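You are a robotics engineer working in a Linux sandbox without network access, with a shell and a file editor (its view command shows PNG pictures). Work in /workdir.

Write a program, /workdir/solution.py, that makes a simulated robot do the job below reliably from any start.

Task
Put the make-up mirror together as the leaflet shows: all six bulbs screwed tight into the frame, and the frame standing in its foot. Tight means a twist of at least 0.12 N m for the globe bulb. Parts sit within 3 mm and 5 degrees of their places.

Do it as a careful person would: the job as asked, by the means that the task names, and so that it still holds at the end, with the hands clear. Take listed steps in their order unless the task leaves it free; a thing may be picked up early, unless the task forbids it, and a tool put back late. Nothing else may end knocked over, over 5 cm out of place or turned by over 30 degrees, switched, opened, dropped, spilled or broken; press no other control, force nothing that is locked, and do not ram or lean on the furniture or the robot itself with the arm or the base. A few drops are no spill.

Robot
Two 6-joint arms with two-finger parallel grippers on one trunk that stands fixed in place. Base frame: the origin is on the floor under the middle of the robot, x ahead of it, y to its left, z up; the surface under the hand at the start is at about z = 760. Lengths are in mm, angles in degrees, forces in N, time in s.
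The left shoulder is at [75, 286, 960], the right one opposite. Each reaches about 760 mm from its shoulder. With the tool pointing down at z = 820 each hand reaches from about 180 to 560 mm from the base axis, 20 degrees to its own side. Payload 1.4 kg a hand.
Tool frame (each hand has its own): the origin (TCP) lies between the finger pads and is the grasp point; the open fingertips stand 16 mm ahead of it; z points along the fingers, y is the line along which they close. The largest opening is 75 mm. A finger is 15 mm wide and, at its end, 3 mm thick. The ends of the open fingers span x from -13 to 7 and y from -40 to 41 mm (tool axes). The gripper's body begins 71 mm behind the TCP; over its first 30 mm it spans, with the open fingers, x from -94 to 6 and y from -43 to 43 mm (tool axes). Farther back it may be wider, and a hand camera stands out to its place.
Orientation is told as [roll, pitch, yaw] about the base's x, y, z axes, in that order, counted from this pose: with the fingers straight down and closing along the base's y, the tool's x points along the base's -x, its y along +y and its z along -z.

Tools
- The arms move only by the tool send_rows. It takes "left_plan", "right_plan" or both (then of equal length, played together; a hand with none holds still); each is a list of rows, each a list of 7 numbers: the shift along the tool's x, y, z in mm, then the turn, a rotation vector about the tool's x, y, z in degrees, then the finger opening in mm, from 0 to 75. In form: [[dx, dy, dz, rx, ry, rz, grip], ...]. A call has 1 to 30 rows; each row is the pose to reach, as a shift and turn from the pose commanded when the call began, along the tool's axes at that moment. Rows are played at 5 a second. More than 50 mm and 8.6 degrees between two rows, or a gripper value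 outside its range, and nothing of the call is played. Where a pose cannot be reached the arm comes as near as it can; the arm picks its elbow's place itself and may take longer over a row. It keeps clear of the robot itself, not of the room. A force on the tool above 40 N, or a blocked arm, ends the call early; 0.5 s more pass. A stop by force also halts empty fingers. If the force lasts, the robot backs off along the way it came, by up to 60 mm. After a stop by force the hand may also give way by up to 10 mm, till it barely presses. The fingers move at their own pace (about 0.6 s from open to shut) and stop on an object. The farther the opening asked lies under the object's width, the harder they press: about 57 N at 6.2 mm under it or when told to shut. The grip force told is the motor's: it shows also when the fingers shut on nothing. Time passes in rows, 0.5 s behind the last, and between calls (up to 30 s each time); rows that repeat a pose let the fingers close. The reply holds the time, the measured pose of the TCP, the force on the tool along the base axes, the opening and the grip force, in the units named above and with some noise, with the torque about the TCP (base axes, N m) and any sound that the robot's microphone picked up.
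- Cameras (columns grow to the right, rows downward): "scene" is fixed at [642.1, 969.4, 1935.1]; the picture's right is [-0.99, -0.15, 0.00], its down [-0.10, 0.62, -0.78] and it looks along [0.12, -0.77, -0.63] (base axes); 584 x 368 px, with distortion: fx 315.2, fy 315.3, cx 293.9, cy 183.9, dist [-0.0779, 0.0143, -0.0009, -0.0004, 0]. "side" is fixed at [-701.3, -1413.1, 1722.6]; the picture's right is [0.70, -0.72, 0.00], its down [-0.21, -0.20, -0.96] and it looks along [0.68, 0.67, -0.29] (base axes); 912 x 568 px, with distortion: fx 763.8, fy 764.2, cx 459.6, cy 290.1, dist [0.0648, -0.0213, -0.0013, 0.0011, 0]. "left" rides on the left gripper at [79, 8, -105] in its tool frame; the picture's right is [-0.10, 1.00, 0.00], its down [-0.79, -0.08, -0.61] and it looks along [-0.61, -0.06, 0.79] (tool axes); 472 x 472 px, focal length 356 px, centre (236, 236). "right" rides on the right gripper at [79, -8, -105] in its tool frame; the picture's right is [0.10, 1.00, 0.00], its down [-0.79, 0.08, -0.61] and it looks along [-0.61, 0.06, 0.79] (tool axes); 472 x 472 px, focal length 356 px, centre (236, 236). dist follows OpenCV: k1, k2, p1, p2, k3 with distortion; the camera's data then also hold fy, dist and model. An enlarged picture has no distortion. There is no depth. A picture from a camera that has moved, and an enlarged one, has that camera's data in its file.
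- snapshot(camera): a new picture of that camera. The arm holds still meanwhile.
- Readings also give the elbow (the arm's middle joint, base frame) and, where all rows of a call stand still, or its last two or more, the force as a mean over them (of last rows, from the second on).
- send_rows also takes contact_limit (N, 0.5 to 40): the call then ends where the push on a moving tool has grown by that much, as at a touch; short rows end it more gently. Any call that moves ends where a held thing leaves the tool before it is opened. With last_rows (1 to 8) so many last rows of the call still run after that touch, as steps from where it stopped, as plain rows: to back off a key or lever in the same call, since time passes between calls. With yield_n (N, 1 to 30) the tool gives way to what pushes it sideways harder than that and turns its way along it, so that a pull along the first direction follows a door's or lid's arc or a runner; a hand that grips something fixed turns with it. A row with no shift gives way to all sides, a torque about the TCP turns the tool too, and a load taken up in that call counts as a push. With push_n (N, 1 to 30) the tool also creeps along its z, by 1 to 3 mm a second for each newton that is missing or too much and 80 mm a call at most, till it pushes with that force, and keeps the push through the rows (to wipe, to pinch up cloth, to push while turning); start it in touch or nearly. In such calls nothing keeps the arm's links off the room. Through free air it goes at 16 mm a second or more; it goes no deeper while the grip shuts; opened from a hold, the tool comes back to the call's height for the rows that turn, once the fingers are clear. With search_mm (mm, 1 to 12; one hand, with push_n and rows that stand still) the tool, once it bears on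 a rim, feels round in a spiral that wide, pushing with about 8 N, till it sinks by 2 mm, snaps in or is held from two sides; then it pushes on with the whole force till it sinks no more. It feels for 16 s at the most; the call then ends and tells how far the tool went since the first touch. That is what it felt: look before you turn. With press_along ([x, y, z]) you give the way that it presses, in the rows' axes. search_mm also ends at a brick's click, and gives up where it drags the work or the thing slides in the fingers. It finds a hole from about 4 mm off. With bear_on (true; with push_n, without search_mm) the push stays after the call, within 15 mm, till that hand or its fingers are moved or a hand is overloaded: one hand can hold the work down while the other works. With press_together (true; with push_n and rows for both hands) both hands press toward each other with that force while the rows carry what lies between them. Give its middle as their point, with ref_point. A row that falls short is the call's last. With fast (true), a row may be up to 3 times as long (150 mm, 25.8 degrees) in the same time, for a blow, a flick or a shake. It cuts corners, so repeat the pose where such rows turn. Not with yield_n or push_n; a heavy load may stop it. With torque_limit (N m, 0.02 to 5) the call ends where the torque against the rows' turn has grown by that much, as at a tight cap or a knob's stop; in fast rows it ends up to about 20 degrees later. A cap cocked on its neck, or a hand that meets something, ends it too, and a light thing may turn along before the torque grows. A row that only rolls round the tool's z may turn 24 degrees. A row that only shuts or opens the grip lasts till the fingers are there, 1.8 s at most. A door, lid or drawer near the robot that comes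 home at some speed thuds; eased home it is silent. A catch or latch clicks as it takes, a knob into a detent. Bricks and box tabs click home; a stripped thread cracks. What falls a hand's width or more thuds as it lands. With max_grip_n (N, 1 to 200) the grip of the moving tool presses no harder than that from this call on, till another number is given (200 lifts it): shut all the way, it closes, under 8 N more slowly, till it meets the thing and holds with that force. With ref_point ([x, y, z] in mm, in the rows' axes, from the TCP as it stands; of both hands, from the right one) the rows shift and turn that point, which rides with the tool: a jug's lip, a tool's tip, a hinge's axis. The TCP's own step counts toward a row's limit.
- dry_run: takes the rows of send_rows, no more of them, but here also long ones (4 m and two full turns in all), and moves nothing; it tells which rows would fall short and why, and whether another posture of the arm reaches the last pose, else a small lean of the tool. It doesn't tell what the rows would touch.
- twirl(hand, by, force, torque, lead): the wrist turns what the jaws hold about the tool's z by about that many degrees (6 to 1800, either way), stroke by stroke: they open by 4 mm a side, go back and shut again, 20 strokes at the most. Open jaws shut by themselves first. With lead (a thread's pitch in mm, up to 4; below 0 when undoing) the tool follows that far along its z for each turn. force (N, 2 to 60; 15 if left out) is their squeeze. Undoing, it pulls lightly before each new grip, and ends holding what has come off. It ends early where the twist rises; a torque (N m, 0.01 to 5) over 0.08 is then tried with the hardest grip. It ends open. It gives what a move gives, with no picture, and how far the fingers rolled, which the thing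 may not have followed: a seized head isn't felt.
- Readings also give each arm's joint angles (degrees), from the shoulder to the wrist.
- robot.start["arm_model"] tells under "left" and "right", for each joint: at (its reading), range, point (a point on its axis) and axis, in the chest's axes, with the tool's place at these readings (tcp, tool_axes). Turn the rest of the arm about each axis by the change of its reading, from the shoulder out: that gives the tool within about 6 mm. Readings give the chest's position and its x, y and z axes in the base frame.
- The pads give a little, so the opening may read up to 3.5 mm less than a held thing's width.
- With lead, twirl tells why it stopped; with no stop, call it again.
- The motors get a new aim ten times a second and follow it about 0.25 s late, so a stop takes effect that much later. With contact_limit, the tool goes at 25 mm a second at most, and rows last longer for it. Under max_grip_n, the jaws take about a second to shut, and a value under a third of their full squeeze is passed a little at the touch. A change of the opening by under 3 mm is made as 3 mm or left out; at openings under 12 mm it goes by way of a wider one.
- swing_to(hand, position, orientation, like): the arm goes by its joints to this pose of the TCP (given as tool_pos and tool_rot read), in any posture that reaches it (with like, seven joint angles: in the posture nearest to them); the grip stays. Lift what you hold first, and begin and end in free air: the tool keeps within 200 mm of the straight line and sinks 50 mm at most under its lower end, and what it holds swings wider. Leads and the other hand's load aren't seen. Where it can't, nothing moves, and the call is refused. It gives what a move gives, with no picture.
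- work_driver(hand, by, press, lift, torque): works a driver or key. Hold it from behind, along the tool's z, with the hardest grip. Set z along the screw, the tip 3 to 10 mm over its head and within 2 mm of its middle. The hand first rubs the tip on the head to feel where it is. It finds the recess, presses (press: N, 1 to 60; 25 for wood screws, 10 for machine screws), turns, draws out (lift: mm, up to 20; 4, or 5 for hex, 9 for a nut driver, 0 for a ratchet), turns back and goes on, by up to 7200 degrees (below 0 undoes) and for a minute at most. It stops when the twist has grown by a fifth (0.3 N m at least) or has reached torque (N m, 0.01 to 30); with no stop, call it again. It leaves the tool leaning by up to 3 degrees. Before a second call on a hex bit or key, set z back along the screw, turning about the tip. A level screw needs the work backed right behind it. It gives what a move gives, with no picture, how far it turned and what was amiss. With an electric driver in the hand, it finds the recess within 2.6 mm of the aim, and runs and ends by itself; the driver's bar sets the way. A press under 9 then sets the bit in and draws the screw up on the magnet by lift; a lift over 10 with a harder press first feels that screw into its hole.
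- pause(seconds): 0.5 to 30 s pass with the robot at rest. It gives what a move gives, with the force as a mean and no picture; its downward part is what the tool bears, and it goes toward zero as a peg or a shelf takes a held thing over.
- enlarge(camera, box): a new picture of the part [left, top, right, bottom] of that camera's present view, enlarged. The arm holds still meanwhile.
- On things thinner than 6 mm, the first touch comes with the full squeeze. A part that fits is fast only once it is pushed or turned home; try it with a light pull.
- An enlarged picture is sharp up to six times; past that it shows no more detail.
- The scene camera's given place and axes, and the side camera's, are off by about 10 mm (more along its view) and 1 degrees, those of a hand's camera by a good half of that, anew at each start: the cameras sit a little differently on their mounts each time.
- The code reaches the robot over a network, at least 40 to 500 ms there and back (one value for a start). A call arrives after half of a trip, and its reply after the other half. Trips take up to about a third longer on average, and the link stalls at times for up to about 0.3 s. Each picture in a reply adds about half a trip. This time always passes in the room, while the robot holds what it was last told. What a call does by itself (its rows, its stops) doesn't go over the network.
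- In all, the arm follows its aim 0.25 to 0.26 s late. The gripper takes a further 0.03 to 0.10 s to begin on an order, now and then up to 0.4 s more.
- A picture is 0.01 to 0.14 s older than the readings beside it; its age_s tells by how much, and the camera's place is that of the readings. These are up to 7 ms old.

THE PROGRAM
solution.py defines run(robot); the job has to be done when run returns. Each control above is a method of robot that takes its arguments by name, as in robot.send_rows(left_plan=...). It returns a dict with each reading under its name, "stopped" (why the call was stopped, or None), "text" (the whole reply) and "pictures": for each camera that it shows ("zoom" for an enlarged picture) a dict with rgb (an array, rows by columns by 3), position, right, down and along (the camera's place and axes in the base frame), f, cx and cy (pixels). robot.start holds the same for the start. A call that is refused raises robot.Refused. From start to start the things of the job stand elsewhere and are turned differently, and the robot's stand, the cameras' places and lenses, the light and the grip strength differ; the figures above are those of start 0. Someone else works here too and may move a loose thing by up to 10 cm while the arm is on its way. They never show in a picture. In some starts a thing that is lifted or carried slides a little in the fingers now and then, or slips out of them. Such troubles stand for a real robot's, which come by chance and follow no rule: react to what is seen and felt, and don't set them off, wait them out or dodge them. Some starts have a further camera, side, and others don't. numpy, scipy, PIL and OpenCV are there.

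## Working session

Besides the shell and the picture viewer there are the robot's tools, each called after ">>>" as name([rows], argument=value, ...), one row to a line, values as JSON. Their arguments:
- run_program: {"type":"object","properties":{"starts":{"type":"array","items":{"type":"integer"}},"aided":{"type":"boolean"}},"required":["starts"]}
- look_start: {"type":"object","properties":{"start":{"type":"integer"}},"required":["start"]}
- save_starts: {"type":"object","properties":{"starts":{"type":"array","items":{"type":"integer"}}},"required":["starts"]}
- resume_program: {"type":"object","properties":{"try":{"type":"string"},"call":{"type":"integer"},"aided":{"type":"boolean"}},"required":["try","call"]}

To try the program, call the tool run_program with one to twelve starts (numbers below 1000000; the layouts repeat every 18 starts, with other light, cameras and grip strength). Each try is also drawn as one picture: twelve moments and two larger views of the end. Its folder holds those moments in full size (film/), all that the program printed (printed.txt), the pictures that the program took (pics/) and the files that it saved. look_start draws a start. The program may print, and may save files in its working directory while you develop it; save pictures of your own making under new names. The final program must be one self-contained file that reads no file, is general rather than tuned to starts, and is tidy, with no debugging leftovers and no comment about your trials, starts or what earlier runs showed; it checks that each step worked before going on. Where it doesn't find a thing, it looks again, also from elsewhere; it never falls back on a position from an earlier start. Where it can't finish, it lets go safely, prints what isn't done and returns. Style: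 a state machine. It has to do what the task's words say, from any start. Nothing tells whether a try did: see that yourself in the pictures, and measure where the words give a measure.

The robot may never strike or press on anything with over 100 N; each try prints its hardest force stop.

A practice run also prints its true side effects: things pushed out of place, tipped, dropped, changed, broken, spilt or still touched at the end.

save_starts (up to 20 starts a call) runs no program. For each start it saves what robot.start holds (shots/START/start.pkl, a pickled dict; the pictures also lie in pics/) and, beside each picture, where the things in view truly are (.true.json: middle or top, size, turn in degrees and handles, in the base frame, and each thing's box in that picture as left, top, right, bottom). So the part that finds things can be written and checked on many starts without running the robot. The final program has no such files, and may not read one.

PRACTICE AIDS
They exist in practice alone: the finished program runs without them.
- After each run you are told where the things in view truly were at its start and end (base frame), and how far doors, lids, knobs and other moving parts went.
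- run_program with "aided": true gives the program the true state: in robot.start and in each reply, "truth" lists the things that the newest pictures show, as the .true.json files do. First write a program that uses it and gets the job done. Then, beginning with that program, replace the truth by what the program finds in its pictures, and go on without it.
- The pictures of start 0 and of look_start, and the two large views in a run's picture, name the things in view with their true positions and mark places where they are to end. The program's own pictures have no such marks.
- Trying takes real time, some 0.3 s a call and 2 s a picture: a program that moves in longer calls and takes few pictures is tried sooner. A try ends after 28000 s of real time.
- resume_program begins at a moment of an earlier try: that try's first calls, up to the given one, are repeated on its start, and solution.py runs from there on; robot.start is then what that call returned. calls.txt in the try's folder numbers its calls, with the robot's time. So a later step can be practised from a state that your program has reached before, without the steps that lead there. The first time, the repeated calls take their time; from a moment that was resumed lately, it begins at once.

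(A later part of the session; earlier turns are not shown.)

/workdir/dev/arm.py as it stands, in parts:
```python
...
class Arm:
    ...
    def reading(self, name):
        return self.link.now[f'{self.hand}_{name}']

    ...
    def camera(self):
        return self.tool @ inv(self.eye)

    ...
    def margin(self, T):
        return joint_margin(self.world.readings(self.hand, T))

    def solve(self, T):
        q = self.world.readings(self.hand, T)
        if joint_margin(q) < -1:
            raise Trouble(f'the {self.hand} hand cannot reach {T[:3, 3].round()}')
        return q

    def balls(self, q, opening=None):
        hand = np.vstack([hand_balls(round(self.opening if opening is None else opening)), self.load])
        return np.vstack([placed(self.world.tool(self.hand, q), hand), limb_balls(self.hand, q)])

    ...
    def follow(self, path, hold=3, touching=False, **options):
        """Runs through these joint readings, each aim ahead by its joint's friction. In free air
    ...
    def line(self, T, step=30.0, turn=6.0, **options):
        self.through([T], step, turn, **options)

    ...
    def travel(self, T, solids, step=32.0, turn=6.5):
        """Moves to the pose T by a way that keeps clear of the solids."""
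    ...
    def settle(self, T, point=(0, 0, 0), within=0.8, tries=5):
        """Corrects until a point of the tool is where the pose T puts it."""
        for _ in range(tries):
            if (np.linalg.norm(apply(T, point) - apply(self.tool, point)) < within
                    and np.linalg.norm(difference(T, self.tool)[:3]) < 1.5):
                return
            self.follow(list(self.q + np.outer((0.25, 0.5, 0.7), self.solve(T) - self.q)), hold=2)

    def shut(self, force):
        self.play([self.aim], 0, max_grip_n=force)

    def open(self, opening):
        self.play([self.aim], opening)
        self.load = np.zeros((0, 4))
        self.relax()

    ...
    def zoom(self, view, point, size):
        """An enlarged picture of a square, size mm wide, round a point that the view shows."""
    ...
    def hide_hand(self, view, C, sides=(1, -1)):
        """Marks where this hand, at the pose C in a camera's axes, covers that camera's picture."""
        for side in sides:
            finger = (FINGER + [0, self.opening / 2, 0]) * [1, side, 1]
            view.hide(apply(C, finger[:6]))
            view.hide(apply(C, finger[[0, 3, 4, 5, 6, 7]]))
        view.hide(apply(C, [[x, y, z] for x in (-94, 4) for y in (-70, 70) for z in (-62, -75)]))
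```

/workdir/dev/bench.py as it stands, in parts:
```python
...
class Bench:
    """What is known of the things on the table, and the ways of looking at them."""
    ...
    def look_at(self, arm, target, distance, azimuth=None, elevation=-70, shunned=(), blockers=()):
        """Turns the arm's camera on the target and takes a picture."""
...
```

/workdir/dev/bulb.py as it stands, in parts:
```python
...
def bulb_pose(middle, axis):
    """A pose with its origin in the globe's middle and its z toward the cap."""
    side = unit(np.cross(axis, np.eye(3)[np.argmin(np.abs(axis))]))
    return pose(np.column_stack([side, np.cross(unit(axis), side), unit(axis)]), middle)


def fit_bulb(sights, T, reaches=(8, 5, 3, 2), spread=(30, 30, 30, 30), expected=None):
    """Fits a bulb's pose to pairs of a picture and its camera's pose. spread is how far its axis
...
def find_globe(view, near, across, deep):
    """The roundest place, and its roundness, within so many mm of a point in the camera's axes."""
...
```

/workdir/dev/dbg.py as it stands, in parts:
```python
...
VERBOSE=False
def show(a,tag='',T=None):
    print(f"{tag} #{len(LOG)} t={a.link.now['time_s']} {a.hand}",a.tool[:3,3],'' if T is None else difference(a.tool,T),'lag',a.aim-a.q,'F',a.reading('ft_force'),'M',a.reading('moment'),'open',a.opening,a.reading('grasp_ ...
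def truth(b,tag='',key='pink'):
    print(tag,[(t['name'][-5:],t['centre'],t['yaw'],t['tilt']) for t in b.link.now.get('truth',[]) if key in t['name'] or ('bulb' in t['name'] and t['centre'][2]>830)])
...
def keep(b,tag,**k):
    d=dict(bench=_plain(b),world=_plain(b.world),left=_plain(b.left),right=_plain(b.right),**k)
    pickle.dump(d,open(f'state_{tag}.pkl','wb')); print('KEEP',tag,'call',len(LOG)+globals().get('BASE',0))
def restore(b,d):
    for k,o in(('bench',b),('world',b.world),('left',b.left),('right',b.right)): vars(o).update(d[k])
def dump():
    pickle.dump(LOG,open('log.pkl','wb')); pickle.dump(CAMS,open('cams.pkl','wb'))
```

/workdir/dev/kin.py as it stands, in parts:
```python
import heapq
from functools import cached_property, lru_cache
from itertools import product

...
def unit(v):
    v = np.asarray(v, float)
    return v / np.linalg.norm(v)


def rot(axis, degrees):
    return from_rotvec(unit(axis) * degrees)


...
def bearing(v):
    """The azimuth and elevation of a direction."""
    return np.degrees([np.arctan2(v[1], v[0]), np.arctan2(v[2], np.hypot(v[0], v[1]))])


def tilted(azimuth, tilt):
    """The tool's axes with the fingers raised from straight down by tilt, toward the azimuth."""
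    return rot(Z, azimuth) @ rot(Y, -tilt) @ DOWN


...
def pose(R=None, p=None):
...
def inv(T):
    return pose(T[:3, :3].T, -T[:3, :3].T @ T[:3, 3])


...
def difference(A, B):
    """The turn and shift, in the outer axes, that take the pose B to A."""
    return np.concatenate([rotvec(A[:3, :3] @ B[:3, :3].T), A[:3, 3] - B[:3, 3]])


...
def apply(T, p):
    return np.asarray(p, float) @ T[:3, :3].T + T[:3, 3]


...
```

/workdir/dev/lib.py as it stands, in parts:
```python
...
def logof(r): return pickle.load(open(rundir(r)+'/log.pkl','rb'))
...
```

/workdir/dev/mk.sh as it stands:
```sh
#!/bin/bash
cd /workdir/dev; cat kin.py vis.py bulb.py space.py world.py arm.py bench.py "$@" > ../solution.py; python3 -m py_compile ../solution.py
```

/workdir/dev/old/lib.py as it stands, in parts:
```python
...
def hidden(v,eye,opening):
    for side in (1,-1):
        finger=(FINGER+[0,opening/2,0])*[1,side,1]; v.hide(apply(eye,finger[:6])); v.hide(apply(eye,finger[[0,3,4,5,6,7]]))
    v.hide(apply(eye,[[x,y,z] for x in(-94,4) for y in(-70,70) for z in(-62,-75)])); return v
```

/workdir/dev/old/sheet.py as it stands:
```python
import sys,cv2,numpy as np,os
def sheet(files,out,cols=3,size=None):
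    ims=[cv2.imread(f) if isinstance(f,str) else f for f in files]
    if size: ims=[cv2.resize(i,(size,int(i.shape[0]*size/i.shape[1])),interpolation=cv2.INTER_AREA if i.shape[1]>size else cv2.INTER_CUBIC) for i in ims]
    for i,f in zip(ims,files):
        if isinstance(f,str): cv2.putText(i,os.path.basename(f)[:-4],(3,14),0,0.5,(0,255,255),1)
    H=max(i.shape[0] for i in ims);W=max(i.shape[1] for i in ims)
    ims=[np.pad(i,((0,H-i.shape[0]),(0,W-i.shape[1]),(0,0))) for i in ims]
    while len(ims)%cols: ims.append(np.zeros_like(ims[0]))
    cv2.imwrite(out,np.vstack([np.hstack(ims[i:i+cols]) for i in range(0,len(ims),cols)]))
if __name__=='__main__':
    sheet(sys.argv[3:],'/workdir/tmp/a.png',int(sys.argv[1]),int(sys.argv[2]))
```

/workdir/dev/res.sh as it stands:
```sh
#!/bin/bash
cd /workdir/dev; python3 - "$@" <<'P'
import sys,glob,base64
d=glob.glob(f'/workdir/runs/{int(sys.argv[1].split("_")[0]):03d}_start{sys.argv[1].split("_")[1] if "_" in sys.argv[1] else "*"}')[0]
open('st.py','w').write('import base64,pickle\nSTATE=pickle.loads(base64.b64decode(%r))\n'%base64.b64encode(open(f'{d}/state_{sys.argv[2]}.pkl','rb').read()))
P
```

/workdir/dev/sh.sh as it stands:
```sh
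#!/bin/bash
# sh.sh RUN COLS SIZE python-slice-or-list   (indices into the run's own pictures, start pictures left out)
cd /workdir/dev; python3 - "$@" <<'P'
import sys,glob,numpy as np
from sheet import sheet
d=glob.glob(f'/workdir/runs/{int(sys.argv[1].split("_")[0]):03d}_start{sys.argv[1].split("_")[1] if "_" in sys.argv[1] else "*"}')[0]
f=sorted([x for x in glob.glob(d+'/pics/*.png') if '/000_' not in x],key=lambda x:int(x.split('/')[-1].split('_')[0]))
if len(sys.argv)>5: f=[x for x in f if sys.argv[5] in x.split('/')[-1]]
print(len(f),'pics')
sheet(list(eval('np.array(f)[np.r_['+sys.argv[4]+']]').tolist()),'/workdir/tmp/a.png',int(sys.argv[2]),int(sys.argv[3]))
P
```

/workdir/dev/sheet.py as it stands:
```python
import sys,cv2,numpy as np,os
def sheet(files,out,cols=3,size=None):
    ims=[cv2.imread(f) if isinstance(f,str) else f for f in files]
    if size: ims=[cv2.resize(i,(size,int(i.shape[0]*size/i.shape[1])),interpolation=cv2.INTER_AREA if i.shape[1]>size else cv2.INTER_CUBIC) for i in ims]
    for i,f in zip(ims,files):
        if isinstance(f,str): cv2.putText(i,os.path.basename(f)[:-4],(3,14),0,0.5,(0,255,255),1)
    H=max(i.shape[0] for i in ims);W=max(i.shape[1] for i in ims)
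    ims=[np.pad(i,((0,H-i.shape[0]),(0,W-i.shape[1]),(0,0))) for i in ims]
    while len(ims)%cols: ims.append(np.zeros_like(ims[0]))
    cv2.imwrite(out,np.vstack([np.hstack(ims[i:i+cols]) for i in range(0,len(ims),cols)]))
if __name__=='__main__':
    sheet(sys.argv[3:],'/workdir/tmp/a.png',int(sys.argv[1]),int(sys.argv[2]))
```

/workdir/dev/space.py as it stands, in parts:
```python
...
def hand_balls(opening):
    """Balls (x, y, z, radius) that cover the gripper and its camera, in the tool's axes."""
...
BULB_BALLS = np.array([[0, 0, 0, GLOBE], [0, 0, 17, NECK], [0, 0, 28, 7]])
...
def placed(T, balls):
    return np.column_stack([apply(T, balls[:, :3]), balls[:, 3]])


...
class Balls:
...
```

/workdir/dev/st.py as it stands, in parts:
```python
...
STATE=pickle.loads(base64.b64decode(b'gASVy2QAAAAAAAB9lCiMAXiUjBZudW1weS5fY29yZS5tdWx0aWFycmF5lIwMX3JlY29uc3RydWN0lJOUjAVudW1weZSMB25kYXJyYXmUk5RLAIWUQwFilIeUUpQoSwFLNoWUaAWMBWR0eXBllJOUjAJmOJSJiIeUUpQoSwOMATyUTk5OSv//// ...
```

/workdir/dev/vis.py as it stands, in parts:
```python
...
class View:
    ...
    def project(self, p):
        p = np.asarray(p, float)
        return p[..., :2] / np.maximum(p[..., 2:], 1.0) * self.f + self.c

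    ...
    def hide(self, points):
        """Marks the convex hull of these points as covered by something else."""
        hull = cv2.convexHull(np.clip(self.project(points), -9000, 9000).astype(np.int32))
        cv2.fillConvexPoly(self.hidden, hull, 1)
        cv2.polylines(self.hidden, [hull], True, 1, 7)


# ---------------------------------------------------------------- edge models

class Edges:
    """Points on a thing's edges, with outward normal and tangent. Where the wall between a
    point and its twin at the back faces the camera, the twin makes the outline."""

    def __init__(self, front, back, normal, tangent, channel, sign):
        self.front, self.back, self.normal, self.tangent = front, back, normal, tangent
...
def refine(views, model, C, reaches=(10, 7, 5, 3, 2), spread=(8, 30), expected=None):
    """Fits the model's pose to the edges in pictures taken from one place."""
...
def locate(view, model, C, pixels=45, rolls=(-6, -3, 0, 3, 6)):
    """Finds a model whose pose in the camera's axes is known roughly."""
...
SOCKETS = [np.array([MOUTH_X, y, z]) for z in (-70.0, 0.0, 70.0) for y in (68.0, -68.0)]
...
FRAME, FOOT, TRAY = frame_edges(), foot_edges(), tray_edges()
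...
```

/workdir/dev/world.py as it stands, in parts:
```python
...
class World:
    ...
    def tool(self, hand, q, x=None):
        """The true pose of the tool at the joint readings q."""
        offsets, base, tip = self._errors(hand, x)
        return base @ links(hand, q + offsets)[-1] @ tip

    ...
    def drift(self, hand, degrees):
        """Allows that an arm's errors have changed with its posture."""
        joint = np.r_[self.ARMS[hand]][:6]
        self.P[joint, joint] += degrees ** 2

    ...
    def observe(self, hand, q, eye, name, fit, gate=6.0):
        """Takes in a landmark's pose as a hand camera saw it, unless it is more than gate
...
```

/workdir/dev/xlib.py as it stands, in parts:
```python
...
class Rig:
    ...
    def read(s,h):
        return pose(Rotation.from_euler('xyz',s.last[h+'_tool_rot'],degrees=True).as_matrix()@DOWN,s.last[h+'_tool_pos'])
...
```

```bash
cd /workdir/dev; python3 - <<'P'
import re
s=open('vis.py').read()
s=s.replace('''        cv2.polylines(self.hidden, [hull], True, 1, 7)
''','''        cv2.polylines(self.hidden, [hull], True, 1, 7)

    def behind(self, balls):
        """A copy of the view in which these balls (x, y, z, radius) cover what lies behind them."""
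        view = copy(self)
        view.hidden = self.hidden.copy()
        for ball in balls[balls[:, 2] > 40]:
            cv2.circle(view.hidden, self.project(ball[:3]).astype(int).tolist(), int(self.f * (ball[3] + 2) / ball[2]) + 2, 1, -1)
        return view
''')
open('vis.py','w').write(s)
s=open('kin.py').read()
s=s.replace('import heapq\n','import heapq\nfrom copy import copy\n')
open('kin.py','w').write(s)
P
cat > e14.py <<'P'
HELD=np.array([-3,0,5.])
def holding(held):
    z=held[:3,2]; y=unit(Y-z*z[1]); return pose(np.column_stack([z,y,np.cross(z,y)]),held[:3,3])
def run(robot):
    b=Bench(robot); L,R,w=b.left,b.right,b.world
    try: main(b,L,R,w)
    finally: keep(b,'end'); dump()
def main(b,L,R,w):
    global VERBOSE; VERBOSE=True
    w.x,w.P,w.nominal=STATE['x'],STATE['P'],STATE['nominal']
    for a in(L,R): vars(a).update(STATE[a.hand])
    HB=STATE['HB']; k=5; sock=SOCKETS[k]; F=w.mark('frame'); L.load=placed(HB,BULB_BALLS)
    print(F[:3,3],w.mark('foot')[:3,3],w.mark('tray')[:3,3])
    def at(out,roll,d=(0,0,0),s=sock): return F@pose(rot(X,roll),s+[-out,0,0]+d)@inv(holding(HB))
    ok=[r for r in range(-100,61,5) if L.margin(at(30,r))>4 and L.solve(at(30,r))[4]<156]; print(ok)
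    r1=ok[-1]; r0=max(ok[0],r1-85)
    L.line(at(110,-30,s=SOCKETS[0]))
    shun=[Balls(L.balls(L.solve(at(o,r))),36) for o,r in((30,r0),(30,r1),(30,(r0+r1)/2),(70,r0),(70,r1))]
    def mark(a,v):
        f=locate(v,FRAME,inv(a.camera)@w.mark('frame')); w.observe(a.hand,a.q,a.eye,'frame',f,99)
    v=b.look_at(R,apply(F,sock-[20,0,0]),300,65,-15,shunned=shun); mark(R,v)
    print('observer',bearing(apply(F,sock)-R.camera[:3,3]),np.linalg.norm(apply(F,sock)-R.camera[:3,3]))
    b.travel(L,at(70,r1))
    def seebulb(left=True):
        v=R.view(); z=R.zoom(v,apply(F,sock-[18,0,0]),100)
        for u in(v,z): L.hide_hand(u,inv(R.camera)@L.tool,[1 if (inv(L.tool)@R.camera)[1,3]>0 else -1])
        m=placed(inv(R.camera)@L.tool,np.vstack([hand_balls(32),L.load]))
        f=refine([v.behind(m)],FRAME,inv(R.camera)@F); f=refine([v.behind(m),z.behind(m)],FRAME,f.C,(4,3,2,2))
        S=[(z,inv(f.C))]; B0=inv(F)@L.tool@HB
        if left:
            u=L.view(); fl=refine([u.behind(placed(L.eye,L.load))],FRAME,inv(L.camera)@F,spread=(.7,3)); S.append((u,inv(fl.C))); print('   own',f'{fl.share:.2f}',fl.count,difference(L.camera@fl.C,F))
        B,s1,s2=fit_bulb(S,B0,(20,12,8,5,3,2),(10,5,5,5))
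        print('   bulb',B[:3,3]-sock,'tip',apply(B,(0,0,34))-sock,bearing(B[:3,2]),f'{s1:.2f} {s2:.2f} believed',B0[:3,3]-sock,f'frame {f.share:.2f}',difference(R.camera@f.C,F),'socket',apply(inv(F)@R.camera@f.C,sock)-sock)
        return B
    for r in(r1,r0):
        w.drift('left',.2)
        L.line(at(48,r),step=15); mark(L,L.view().behind(placed(L.eye,L.load))); F=w.mark('frame')
        B=seebulb(); HB=inv(L.tool)@F@B; print('HB',HB[:3,2],HB[:3,3])
    tip=apply(HB,(0,0,34))
    for out in(39,38):
        L.line(at(out,r0),step=4,turn=4); L.settle(at(out,r0),tip,.6)
        B=seebulb(); HB=inv(L.tool)@F@B
    L.settle(at(37,r0),tip,.6); keep(b,'hover',HB=HB,r=(r0,r1))
    def see(tag,T): show(L,tag,T); seebulb(False); truth(b,'    ')
    for out in(31,27,23,20):
        L.line(at(out,r0),step=1.5,touching=True); see(f'out{out}',at(out,r0))
    keep(b,'pushed',HB=HB,r=(r0,r1))
    L.follow([L.solve(at(20,r)) for r in np.linspace(r0,r1,15)[1:]],touching=True); see('turn',at(20,r1))
    keep(b,'turned',HB=HB,r=(r0,r1))
    for out in(29,35,30):
        L.line(at(out,r1),step=1.5,touching=True); see(f'out{out}',at(out,r1))
    L.open(44); see('open',at(30,r1))
P
./res.sh 16 before; ./mk.sh dbg.py st.py e14.py; ls ../runs
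```

```text
002_start17
003_start14
004_start0
005_start0
006_start0
006_start7
007_start0
008_start0
009_start0
010_start0
011_start0
012_start0
013_start0
014_start0
015_start0
016_start0
017_start0
018_start0
019_start0
020_start0
021_start0
021_start10
021_start17
022_start1
022_start11
022_start12
022_start15
022_start2
022_start3
022_start4
022_start5
022_start6
022_start7
022_start8
022_start9
```

>>> resume_program(try="016_start0", call=142, aided=true)

```text
start 0: the program ran to its end; ended at 270 s after 65 calls; force stops 0; side effects: none; picture: runs/023_start0/film.png
truly, at the start (base frame, mm): pink mirror frame middle [415.0, -308.0, 818.0], turned 180.0 degrees; globe bulb middle [417.0, 321.0, 782.0], turned 10.0 degrees; globe bulb middle [315.0, 122.0, 783.0], turned -58.0 degrees; globe bulb middle [320.0, 279.0, 785.0], turned 38.0 degrees; globe bulb middle [499.0, 134.0, 783.0], turned 52.0 degrees; globe bulb middle [381.0, -57.0, 786.0], turned 96.0 degrees; globe bulb middle [317.0, -59.0, 786.0], turned -93.0 degrees; mirror kit board middle [415.0, -70.0, 782.0], turned -90.0 degrees; pink mirror foot middle [475.0, -70.0, 785.0], turned -90.0 degrees; mirror kit leaflet middle [643.0, -70.0, 893.0], turned -90.0 degrees
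truly, at the end (base frame, mm): pink mirror frame middle [465.0, -70.0, 904.0], turned -89.0 degrees; globe bulb middle [429.0, -139.0, 995.0], turned -93.0 degrees; globe bulb middle [315.0, 122.0, 783.0], turned -58.0 degrees; globe bulb middle [320.0, 279.0, 785.0], turned 38.0 degrees; globe bulb middle [499.0, 134.0, 783.0], turned 52.0 degrees; globe bulb middle [381.0, -57.0, 786.0], turned 96.0 degrees; globe bulb middle [317.0, -59.0, 786.0], turned -93.0 degrees; pink mirror foot middle [476.0, -70.0, 785.0], turned -89.0 degrees; mirror kit board middle [415.0, -70.0, 782.0], turned -90.0 degrees; mirror kit leaflet middle [643.0, -70.0, 893.0], turned -90.0 degrees; eye pencil middle [769.0, -168.0, 835.0], turned -89.0 degrees; lip crayon middle [794.0, -167.0, 827.0], turned -91.0 degrees; lipstick cap middle [787.0, -69.0, 816.0], turned 172.0 degrees; blusher brush middle [814.0, -171.0, 833.0], turned -89.0 degrees; lipstick cap middle [788.0, -44.0, 806.0], turned 174.0 degrees; lipstick cap middle [812.0, -47.0, 808.0], turned 169.0 degrees
 -1.41  0.93  1.41 -0.01] F [-2.9, 9.6, -2.4] M [-0.18, 0.03, -0.1] open 32.0 11.2
   bulb [-20.9   -0.67   3.24] tip [12.72 -5.7   3.3 ] [-8.51  0.1 ] 0.12 0.32 believed [-23.12  -3.51   2.79] frame 0.74 [ 0.43  1.76  1.28  5.32  1.19 -1.55] socket [ 8.97  0.15 -1.63]
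     [('frame', [470.0, -72.0, 905.0], -89.0, 90), (' bulb', [437.0, -141.0, 997.0], -88.0, 90), (' foot', [476.0, -70.0, 785.0], -90.0, 0)]
KEEP turned call 52
out29 #53 t=262.0 left [ 411.27 -143.16  996.11] [-0.8   0.13 -0.61 -0.5  -3.78  2.43] lag [ 0.17 -0.38  0.45  0.7   0.92  0.83] F [1.9, -3.7, 1.2] M [-0.04, 0.04, -0.21] open 32.0 12.0
   bulb [-27.6   -4.51   2.34] tip [ 4.58  5.8  -1.33] [17.77 -6.21] 0.31 0.50 believed [-29.48  -3.86   2.39] frame 0.71 [ 0.41  0.63  1.02  2.59  2.93 -1.96] socket [ 4.55  2.03 -2.3 ]
     [('frame', [467.0, -72.0, 905.0], -89.0, 91), (' bulb', [432.0, -141.0, 996.0], -91.0, 91), (' foot', [476.0, -70.0, 785.0], -89.0, 0)]
out35 #56 t=264.6 left [ 406.42 -143.54  994.9 ] [-0.77 -0.1  -0.41  0.65 -4.1   1.34] lag [ 0.21 -0.68  0.59  0.96  0.64  0.87] F [3.2, -7.1, 1.8] M [0.03, 0.09, -0.21] open 32.0 11.7
   bulb [-34.61 -10.88   2.39] tip [-1.45 -3.39  1.9 ] [12.74 -0.82] 0.31 0.52 believed [-34.36  -4.16   1.32] frame 0.71 [ 0.64 -0.73  0.77  1.45  4.15 -1.84] socket [ 1.46  3.07 -2.92]
     [('frame', [465.0, -72.0, 905.0], -89.0, 92), (' bulb', [428.0, -141.0, 995.0], -94.0, 92), (' foot', [476.0, -70.0, 785.0], -89.0, 0)]
out30 #59 t=267.1 left [ 409.59 -141.06  994.6 ] [-0.46 -0.01 -0.06 -1.18 -1.67  0.94] lag [-0.29  0.5  -0.31 -0.32  0.2  -0.37] F [-2.5, 8.6, -3.1] M [-0.07, -0.04, -0.04] open 32.0 11.7
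   bulb [-28.4   -4.07   0.83] tip [ 4.45  4.64 -0.04] [14.85 -1.46] 0.25 0.41 believed [-31.18  -1.66   0.95] frame 0.71 [ 0.5  -0.45  0.67  1.35  3.7  -1.76] socket [ 1.59  2.83 -2.55]
     [('frame', [465.0, -72.0, 905.0], -89.0, 92), (' bulb', [428.0, -141.0, 995.0], -93.0, 92), (' foot', [476.0, -70.0, 785.0], -89.0, 0)]
open #63 t=269.5 left [ 409.6  -141.49  995.49] [-0.46 -0.12 -0.08 -1.17 -2.1   1.83] lag [-0.04 -0.11  0.31 -0.15  0.07  0.01] F [0.2, 0.9, -1.5] M [0.01, 0.02, 0.0] open 44.2 0.1
   bulb [-29.36  -3.17   1.27] tip [ 4.02  3.05 -0.48] [10.56 -2.95] 0.12 0.56 believed [-31.16  -2.1    1.86] frame 0.71 [-0.14 -0.42  0.62  1.26  4.83 -1.9 ] socket [ 1.49  4.75 -1.92]
     [('frame', [465.0, -70.0, 904.0], -89.0, 92), (' bulb', [429.0, -139.0, 995.0], -93.0, 92), (' foot', [476.0, -70.0, 785.0], -89.0, 0)]
KEEP end call 65
```

```bash
cd /workdir/dev; cut -c1-230 ../runs/023_start0/printed.txt | head -62; ./sh.sh 23 4 380 '-8:0' zoom
```

```text
[472.36 -69.82 925.68] [475.37 -69.21 769.03] [410.01 156.2  769.29]
[-100, -95, -90, -85, -80, -75, -70, -65, -60, -55, -50, -45, -40, -35, -30, -25, -20, -15, -10, -5, 0, 5, 10, 15]
  obs #3 right frame share 0.81 n 279 d 1.3 off [ 0.11  0.18 -0.18 -1.81 -1.39 -0.64] res [-0.86 -1.18  0.06]
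observer [54.12 -6.47] 360.05622779413386
  obs #6 left frame share 0.70 n 94 d 4.1 off [-0.02 -0.24  1.76 -0.47  3.09  6.82] res [-0.15  0.21  0.19]
   own 0.68 92 [-0.17  0.41  0.65 -0.32  0.19 -0.3 ]
   bulb [-47.65  -0.11  -4.71] tip [-13.85  -3.51  -6.09] [-5.75 -2.32] 0.81 0.59 believed [-47.59  -0.21  -5.08] frame 0.68 [-0.12  0.46  0.24  1.58  2.93 -1.7 ] socket [ 2.42  2.98 -1.42]
HB [-0.46 -0.1   0.88] [-3.81  0.39  7.01]
  obs #11 left frame share 0.60 n 76 d 3.0 off [-0.16  2.33 -0.11 -0.85  1.12 -3.93] res [-0.72 -0.28 -0.12]
   own 0.59 75 [-0.15  0.48  0.25  0.02 -0.21 -0.13]
   bulb [-45.05  -3.44   3.78] tip [-11.26  -5.73   0.75] [-3.88 -5.1 ] 0.64 0.60 believed [-47.11  -4.29   4.39] frame 0.65 [-0.08  0.21 -0.11  0.03  0.2  -0.69] socket [ 0.15  0.34 -0.53]
HB [-0.38 -0.02  0.93] [-5.31  1.08  8.63]
   own 0.67 90 [-0.25  0.47 -0.5  -2.31 -1.9   1.01]
   bulb [-37.42   0.09  -3.23] tip [-3.43  0.86 -3.47] [ 1.29 -0.4 ] 0.73 0.50 believed [-39.24  -0.43  -1.92] frame 0.66 [-0.25  0.41 -0.1  -0.59 -0.35 -0.35] socket [-0.2  -0.01  0.1 ]
   own 0.65 85 [-0.2   0.77 -0.25 -0.8  -0.3   0.39]
   bulb [-40.49  -1.53   1.19] tip [-6.49 -1.89  1.15] [-0.61 -0.06] 0.70 0.57 believed [-38.35  -0.32   0.33] frame 0.67 [-0.04  0.24  0.05  0.28  0.36 -0.13] socket [ 0.64  0.39 -0.  ]
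KEEP hover call 37
out31 #38 t=247.3 left [ 408.58 -139.79  996.66] [-0.31 -0.14  0.11 -1.15 -0.44  0.94] lag [-0.35  0.62 -0.82  0.37 -0.55 -0.14] F [-3.1, 4.0, 0.4] M [-0.02, 0.01, 0.06] open 32.0 16.3
   bulb [-32.45  -0.52   1.65] tip [ 1.54 -0.04  1.57] [ 0.82 -0.12] 0.81 0.70 believed [-32.14  -0.42   0.98] frame 0.68 [-0.02  0.18  0.04 -0.71 -0.49 -0.41] socket [-0.46 -0.47 -0.3 ]
     [('frame', [467.0, -70.0, 904.0], -90.0, 91), (' bulb', [427.0, -139.0, 998.0], 93.0, 91), (' foot', [476.0, -70.0, 785.0], -90.0, 0)]
out27 #41 t=249.6 left [ 412.37 -139.58  995.59] [-0.33 -0.11  0.01 -1.36 -0.27 -0.2 ] lag [-0.33  0.53 -1.01  0.7  -0.42 -0.16] F [-2.1, 3.7, 0.4] M [-0.03, -0.03, 0.02] open 32.0 15.5
   bulb [-32.37   1.36  -1.01] tip [ 1.62  0.95 -0.12] [-0.7  1.5] 0.81 0.54 believed [-28.37  -0.26  -0.16] frame 0.66 [-0.09  1.48 -0.06  3.06 -0.38 -0.48] socket [ 4.8  -0.3   0.07]
     [('frame', [470.0, -70.0, 904.0], -90.0, 90), (' bulb', [431.0, -138.0, 996.0], 93.0, 91), (' foot', [476.0, -70.0, 785.0], -90.0, 0)]
out23 #44 t=252.0 left [ 416.01 -140.34  995.9 ] [-0.19  0.07 -0.23 -1.72 -1.07  0.03] lag [-0.32  0.63 -0.81  0.23 -0.16 -0.21] F [-4.5, 3.9, 0.7] M [-0.03, 0.14, 0.09] open 32.0 11.5
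   bulb [-28.93   1.14  -0.39] tip [ 5.03  2.71 -0.72] [ 2.66 -0.55] 0.81 0.38 believed [-24.73  -1.1    0.05] frame 0.66 [ 0.02  1.09  0.78  2.36  0.3  -0.57] socket [ 4.61 -0.05 -0.29]
     [('frame', [469.0, -71.0, 904.0], -89.0, 90), (' bulb', [435.0, -139.0, 997.0], 91.0, 90), (' foot', [476.0, -70.0, 785.0], -90.0, 0)]
out20 #47 t=254.4 left [ 417.39 -141.04  995.9 ] [-0.29  0.13 -0.43 -3.34 -1.79 -0.04] lag [-0.49  0.71 -0.95  0.33 -0.11 -0.33] F [-3.6, 3.8, 0.5] M [-0.01, 0.18, 0.11] open 32.0 11.6
   bulb [-24.45   0.58  -1.03] tip [ 9.26  4.91 -0.55] [7.33 0.82] 0.14 0.32 believed [-23.35  -1.84  -0.  ] frame 0.67 [ 0.2   1.5   0.54  2.71 -1.22 -0.47] socket [ 5.16 -1.7  -0.28]
     [('frame', [470.0, -71.0, 905.0], -89.0, 90), (' bulb', [436.0, -140.0, 997.0], 91.0, 90), (' foot', [476.0, -70.0, 785.0], -90.0, 0)]
KEEP pushed call 49
turn #50 t=258.9 left [ 417.6  -142.69  996.7 ] [-1.12  0.49 -0.94 -3.17 -3.4   2.84] lag [ 0.03  1.47 -1.41  0.93  1.41 -0.01] F [-2.9, 9.6, -2.4] M [-0.18, 0.03, -0.1] open 32.0 11.2
   bulb [-20.9   -0.67   3.24] tip [12.72 -5.7   3.3 ] [-8.51  0.1 ] 0.12 0.32 believed [-23.12  -3.51   2.79] frame 0.74 [ 0.43  1.76  1.28  5.32  1.19 -1.55] socket [ 8.97  0.15 -1.63]
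     [('frame', [470.0, -72.0, 905.0], -89.0, 90), (' bulb', [437.0, -141.0, 997.0], -88.0, 90), (' foot', [476.0, -70.0, 785.0], -90.0, 0)]
KEEP turned call 52
out29 #53 t=262.0 left [ 411.27 -143.16  996.11] [-0.8   0.13 -0.61 -0.5  -3.78  2.43] lag [ 0.17 -0.38  0.45  0.7   0.92  0.83] F [1.9, -3.7, 1.2] M [-0.04, 0.04, -0.21] open 32.0 12.0
   bulb [-27.6   -4.51   2.34] tip [ 4.58  5.8  -1.33] [17.77 -6.21] 0.31 0.50 believed [-29.48  -3.86   2.39] frame 0.71 [ 0.41  0.63  1.02  2.59  2.93 -1.96] socket [ 4.55  2.03 -2.3 ]
     [('frame', [467.0, -72.0, 905.0], -89.0, 91), (' bulb', [432.0, -141.0, 996.0], -91.0, 91), (' foot', [476.0, -70.0, 785.0], -89.0, 0)]
out35 #56 t=264.6 left [ 406.42 -143.54  994.9 ] [-0.77 -0.1  -0.41  0.65 -4.1   1.34] lag [ 0.21 -0.68  0.59  0.96  0.64  0.87] F [3.2, -7.1, 1.8] M [0.03, 0.09, -0.21] open 32.0 11.7
   bulb [-34.61 -10.88   2.39] tip [-1.45 -3.39  1.9 ] [12.74 -0.82] 0.31 0.52 believed [-34.36  -4.16   1.32] frame 0.71 [ 0.64 -0.73  0.77  1.45  4.15 -1.84] socket [ 1.46  3.07 -2.92]
     [('frame', [465.0, -72.0, 905.0], -89.0, 92), (' bulb', [428.0, -141.0, 995.0], -94.0, 92), (' foot', [476.0, -70.0, 785.0], -89.0, 0)]
out30 #59 t=267.1 left [ 409.59 -141.06  994.6 ] [-0.46 -0.01 -0.06 -1.18 -1.67  0.94] lag [-0.29  0.5  -0.31 -0.32  0.2  -0.37] F [-2.5, 8.6, -3.1] M [-0.07, -0.04, -0.04] open 32.0 11.7
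   bulb [-28.4   -4.07   0.83] tip [ 4.45  4.64 -0.04] [14.85 -1.46] 0.25 0.41 believed [-31.18  -1.66   0.95] frame 0.71 [ 0.5  -0.45  0.67  1.35  3.7  -1.76] socket [ 1.59  2.83 -2.55]
     [('frame', [465.0, -72.0, 905.0], -89.0, 92), (' bulb', [428.0, -141.0, 995.0], -93.0, 92), (' foot', [476.0, -70.0, 785.0], -89.0, 0)]
open #63 t=269.5 left [ 409.6  -141.49  995.49] [-0.46 -0.12 -0.08 -1.17 -2.1   1.83] lag [-0.04 -0.11  0.31 -0.15  0.07  0.01] F [0.2, 0.9, -1.5] M [0.01, 0.02, 0.0] open 44.2 0.1
   bulb [-29.36  -3.17   1.27] tip [ 4.02  3.05 -0.48] [10.56 -2.95] 0.12 0.56 believed [-31.16  -2.1    1.86] frame 0.71 [-0.14 -0.42  0.62  1.26  4.83 -1.9 ] socket [ 1.49  4.75 -1.92]
     [('frame', [465.0, -70.0, 904.0], -89.0, 92), (' bulb', [429.0, -139.0, 995.0], -93.0, 92), (' foot', [476.0, -70.0, 785.0], -89.0, 0)]
KEEP end call 65
14 pics
```

View /workdir/tmp/a.png

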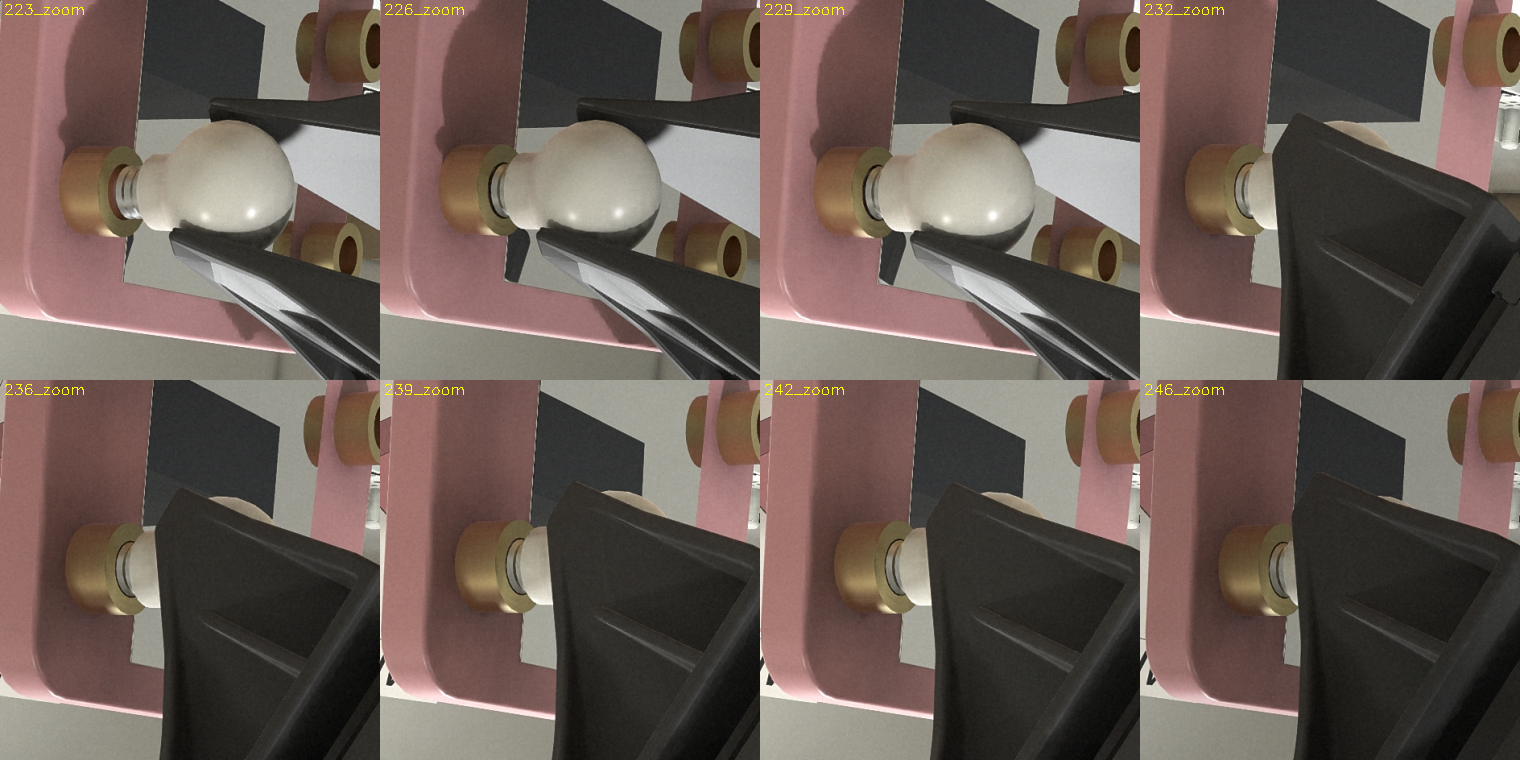

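```bash
cd /workdir/dev
tail -3 ../runs/023_start0/calls.txt | cut -c1-200
cat > e15.py <<'P'
HELD=np.array([-3,0,7.])
def run(robot):
    b=Bench(robot); L,R,w=b.left,b.right,b.world
    try: main(b,L,R,w)
    finally: keep(b,'end'); dump()
def main(b,L,R,w):
    restore(b,STATE); sock=SOCKETS[5]; F=w.mark('frame'); r0,r1=-70,15
    def at(p,roll):
        Rm=F[:3,:3]@rot(X,roll)@tilted(0,90-28); return pose(Rm,p-Rm@HELD)
    def globe():
        v=L.view(); C=L.eye@bulb_pose(HELD,(-.47,0,.88)); m,rd=find_globe(v,C[:3,3],8,6)
        B,s1,_=fit_bulb([(v,pose())],pose(C[:3,:3],m),(2,2,1.5),(.1,9,9,9)); print('      globe',apply(inv(L.eye),B[:3,3]),f'{rd:.2f} {s1:.2f}',apply(L.camera,B[:3,3]))
        return apply(L.camera,B[:3,3])
    def depth():
        v=R.view(); z=R.zoom(v,apply(F,sock-[18,0,0]),100)
        for u in(v,z): L.hide_hand(u,inv(R.camera)@L.tool,[1 if (inv(L.tool)@R.camera)[1,3]>0 else -1])
        m=placed(inv(R.camera)@L.tool,np.vstack([hand_balls(44),[[*HELD,17]]]))
        f=refine([v.behind(m)],FRAME,inv(R.camera)@F); f=refine([v.behind(m),z.behind(m)],FRAME,f.C,(4,3,2,2))
        res=[fit_bulb([(z,inv(f.C))],bulb_pose(sock-o*X,X),(8,5,3,2),(1,3,.3,.7)) for o in(23,26,29,32)]
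        B,s1,s2=max(res,key=lambda r:r[1]+r[2]); print('   depth',B[:3,3]-sock,f'{s1:.2f} {s2:.2f} frame {f.share:.2f}',difference(R.camera@f.C,F))
    p0=None
    for k in range(13):
        p1=globe(); p0=p1 if p0 is None else p0
        ts=np.linspace(0,1,15)
        L.follow([L.solve(at(p1+(p0-p1)*t,r1+(r0-r1)*t)) for t in ts[1:]])
        p0=globe(); L.settle(at(p0,r0),HELD,.8,2)
        if k%2==0: depth()
        L.shut(5); m0=np.array(L.reading('moment'))
        L.follow([L.solve(at(p0+(p1+.7*X-p0)*t,r0+(r1-r0)*t)) for t in ts[1:]],touching=True); show(L,f'turn{k}',at(p1+.7*X,r1))
        L.open(44); truth(b,'     ')
P
./res.sh 23 end; ./mk.sh dbg.py st.py e15.py
```

```text
205 269.5 s swing_to
206 269.6 s snapshot
207 269.8 s enlarge
```

>>> resume_program(try="023_start0", call=207, aided=true)

```text
start 0: the program crashed; ended at 423 s after 97 calls; force stops 0; side effects: glam bulb0 is still touched; picture: runs/024_start0/film.png
truly, at the start (base frame, mm): pink mirror frame middle [415.0, -308.0, 818.0], turned 180.0 degrees; globe bulb middle [417.0, 321.0, 782.0], turned 10.0 degrees; globe bulb middle [315.0, 122.0, 783.0], turned -58.0 degrees; globe bulb middle [320.0, 279.0, 785.0], turned 38.0 degrees; globe bulb middle [499.0, 134.0, 783.0], turned 52.0 degrees; globe bulb middle [381.0, -57.0, 786.0], turned 96.0 degrees; globe bulb middle [317.0, -59.0, 786.0], turned -93.0 degrees; mirror kit board middle [415.0, -70.0, 782.0], turned -90.0 degrees; pink mirror foot middle [475.0, -70.0, 785.0], turned -90.0 degrees; mirror kit leaflet middle [643.0, -70.0, 893.0], turned -90.0 degrees
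truly, at the end (base frame, mm): pink mirror frame middle [466.0, -70.0, 904.0], turned -89.0 degrees; globe bulb middle [435.0, -139.0, 996.0], turned -90.0 degrees; globe bulb middle [315.0, 122.0, 783.0], turned -58.0 degrees; globe bulb middle [320.0, 279.0, 785.0], turned 38.0 degrees; globe bulb middle [499.0, 134.0, 783.0], turned 52.0 degrees; globe bulb middle [381.0, -57.0, 786.0], turned 96.0 degrees; globe bulb middle [317.0, -59.0, 786.0], turned -93.0 degrees; pink mirror foot middle [476.0, -70.0, 785.0], turned -89.0 degrees; mirror kit board middle [415.0, -70.0, 782.0], turned -90.0 degrees; mirror kit leaflet middle [643.0, -70.0, 893.0], turned -90.0 degrees; eye pencil middle [769.0, -168.0, 835.0], turned -89.0 degrees; lip crayon middle [794.0, -167.0, 827.0], turned -91.0 degrees; lipstick cap middle [787.0, -69.0, 816.0], turned 172.0 degrees; blusher brush middle [814.0, -171.0, 833.0], turned -89.0 degrees; lipstick cap middle [788.0, -44.0, 806.0], turned 174.0 degrees; lipstick cap middle [812.0, -47.0, 808.0], turned 169.0 degrees
[476.0, -70.0, 785.0], -89.0, 0)]
      globe [-1.21 -0.88  8.56] 0.85 0.91 [ 420.78 -140.03  997.38]
      globe [-2.18 -0.51 10.23] 0.87 0.90 [ 420.51 -138.19  994.69]
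   depth [-24.54  -0.01  -0.11] 0.67 0.32 frame 0.55 [-0.04 -0.69  0.15 -2.48  1.16 -0.34]
turn6 #69 t=379.0 left [ 412.95 -140.49  998.8 ] [-0.63 -0.05  0.25 -0.93 -0.23  0.96] lag [ 0.29  0.97 -1.09  0.66  0.52 -0.89] F [-1.6, 6.4, 0.0] M [-0.12, 0.01, 0.05] open 33.0 7.3
      [('frame', [465.0, -70.0, 904.0], -89.0, 92), (' bulb', [433.0, -139.0, 996.0], 90.0, 92), (' foot', [476.0, -70.0, 785.0], -89.0, 0)]
      globe [-3.26  0.39  5.49] 0.85 0.88 [ 420.07 -140.45  997.53]
      globe [-1.17  0.3  11.35] 0.84 0.88 [ 421.22 -138.42  994.76]
turn7 #78 t=395.2 left [ 413.29 -141.05  998.04] [-0.76  0.52  0.16  0.12 -0.36  0.05] lag [ 0.34  0.01  0.94 -0.55  0.93 -0.77] F [-1.6, 5.5, 0.0] M [-0.14, -0.03, 0.04] open 33.0 6.6
      [('frame', [466.0, -70.0, 904.0], -89.0, 92), (' bulb', [435.0, -139.0, 996.0], 96.0, 92), (' foot', [476.0, -70.0, 785.0], -89.0, 0)]
      globe [ 0.2  -1.05 10.7 ] 0.90 0.92 [ 423.19 -139.56  996.55]
      globe [-1.98 -4.18 13.83] 0.93 0.90 [ 421.81 -138.6   995.07]
   depth [-24.43   0.01   0.57] 0.44 0.26 frame 0.56 [-0.07 -0.62  0.79  0.3   5.54 -2.18]
turn8 #89 t=411.2 left [ 415.67 -140.31  998.49] [-0.93  0.48 -0.03 -0.62 -0.52  1.48] lag [ 0.26  0.85 -0.61  0.52  0.88 -0.76] F [-1.9, 6.2, 0.1] M [-0.15, -0.05, 0.01] open 32.6 8.3
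      [('frame', [467.0, -70.0, 904.0], -90.0, 91), (' bulb', [437.0, -138.0, 996.0], -90.0, 91), (' foot', [476.0, -70.0, 785.0], -89.0, 0)]
      globe [-1.49 -0.93  8.59] 0.87 0.90 [ 424.29 -140.06  998.35]
      globe [-2.18  0.62  9.33] 0.87 0.88 [ 422.47 -138.26  994.94]
KEEP end call 97
Traceback (most recent call last):
  File "solution.py", line 1085, in run
    try: main(b,L,R,w)
         ~~~~^^^^^^^^^
  File "solution.py", line 1110, in main
    L.follow([L.solve(at(p0+(p1+.7*X-p0)*t,r0+(r1-r0)*t)) for t in ts[1:]],touching=True); show(L,f'turn{k}',at(p1+.7*X,r1))
              ~~~~~~~^^^^^^^^^^^^^^^^^^^^^^^^^^^^^^^^^^^^
  File "solution.py", line 801, in solve
    raise Trouble(f'the {self.hand} hand cannot reach {T[:3, 3].round()}')
<run_path>.Trouble: the left hand cannot reach [ 417. -140.  999.]
```

```bash
cd /workdir/dev; cut -c1-200 ../runs/024_start0/printed.txt | grep -v frame\', | head -24; ./sh.sh 24 5 300 '-5:0' zoom; python3 - <<'P'
from lib import *
L=logof(24); print(L[-1]['left_joint angles'], [e['left_joint angles'] for e in L if e['call']=='swing_to'][-1])
P
```

```text
      globe [-3.69  0.8   7.6 ] 0.80 0.81 [ 417.44 -139.68  996.89]
      globe [-1.97  5.42  5.3 ] 0.92 0.92 [ 416.41 -138.74  994.84]
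   depth [-28.85  -0.11  -0.48] 0.65 0.53 frame 0.56 [-0.15 -0.58  0.21 -1.26  1.05 -0.48]
turn0 #9 t=284.1 left [ 411.18 -143.64  997.16] [-1.29 -0.06 -0.09  0.64 -3.73 -0.2 ] lag [ 0.18  0.71  0.14  0.27  0.44 -0.41] F [-1.7, 7.0, -0.1] M [-0.1, 0.03, -0.04] open 32.6 8.4
      globe [-0.97  2.9   4.99] 0.87 0.89 [ 416.91 -140.15  996.99]
      globe [-3.82  3.96  8.5 ] 0.90 0.91 [ 417.09 -138.64  994.57]
turn1 #18 t=299.4 left [ 410.7  -141.08  997.85] [-1.21  0.23  0.25  0.69 -0.7   0.39] lag [ 0.21  0.98 -0.55  0.65  0.51 -0.58] F [-1.0, 3.6, 0.0] M [-0.13, 0.02, 0.02] open 33.0 7.4
      globe [-0.06 -1.71  6.77] 0.88 0.86 [ 416.51 -140.63  996.94]
      globe [-2.67 -0.71 10.8 ] 0.89 0.92 [ 417.99 -138.56  994.45]
   depth [-27.28  -0.08  -0.27] 0.67 0.55 frame 0.56 [-0.1  -0.69  0.06 -1.48  0.73 -0.08]
turn2 #29 t=316.0 left [ 409.85 -141.38  997.6 ] [-0.65  0.17  0.2   0.23 -0.51  0.19] lag [ 0.22  0.41  0.17 -0.16  0.48 -0.71] F [-1.3, 6.5, 0.5] M [-0.15, 0.01, 0.03] open 33.0 6.3
      globe [-0.72 -0.66  7.21] 0.84 0.87 [ 417.27 -140.52  997.4 ]
      globe [-1.62 -1.53 11.44] 0.88 0.90 [ 418.52 -138.83  994.58]
turn3 #38 t=331.1 left [ 409.85 -141.28  997.58] [-0.76  0.09  0.22 -0.53 -0.52 -0.28] lag [ 0.3   1.03 -1.31  0.85  0.72 -0.75] F [-1.9, 7.9, 0.4] M [-0.1, 0.01, -0.01] open 32.6 4.1
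      globe [-0.1  -0.68  8.36] 0.88 0.85 [ 418.13 -140.61  997.59]
      globe [-1.6  -1.74 12.04] 0.88 0.87 [ 419.32 -138.6   994.78]
   depth [-26.59  -0.07  -0.41] 0.62 0.32 frame 0.56 [-0.09 -0.68  0.34 -0.57  2.56 -0.54]
turn4 #49 t=347.0 left [ 411.14 -140.31  997.7 ] [-0.52  0.13  0.16 -0.08  0.53 -0.35] lag [ 0.31  1.58 -2.36  1.5   0.58 -0.72] F [-1.4, 6.3, 0.1] M [-0.14, -0.02, 0.02] open 32.3 8.8
      globe [-1.77 -1.6   7.2 ] 0.83 0.93 [ 418.74 -140.27  997.2 ]
      globe [-1.1   1.21 11.74] 0.84 0.88 [ 419.99 -138.29  994.84]
turn5 #58 t=362.4 left [ 412.1  -140.81  997.64] [-1.06  0.3  -0.    0.26 -0.31 -0.03] lag [ 0.29  1.91 -3.01  2.14  0.75 -0.28] F [-2.1, 7.0, -1.1] M [-0.18, 0.01, 0.02] open 32.6 2.9
      globe [-1.21 -0.88  8.56] 0.85 0.91 [ 420.78 -140.03  997.38]
      globe [-2.18 -0.51 10.23] 0.87 0.90 [ 420.51 -138.19  994.69]
   depth [-24.54  -0.01  -0.11] 0.67 0.32 frame 0.55 [-0.04 -0.69  0.15 -2.48  1.16 -0.34]
6 pics
[56.2, 23.1, 0.0, 117.7, -44.0, 120.8, 79.7] [64.5, 57.8, 0.0, 26.2, 62.6, 149.1, 42.0]
```

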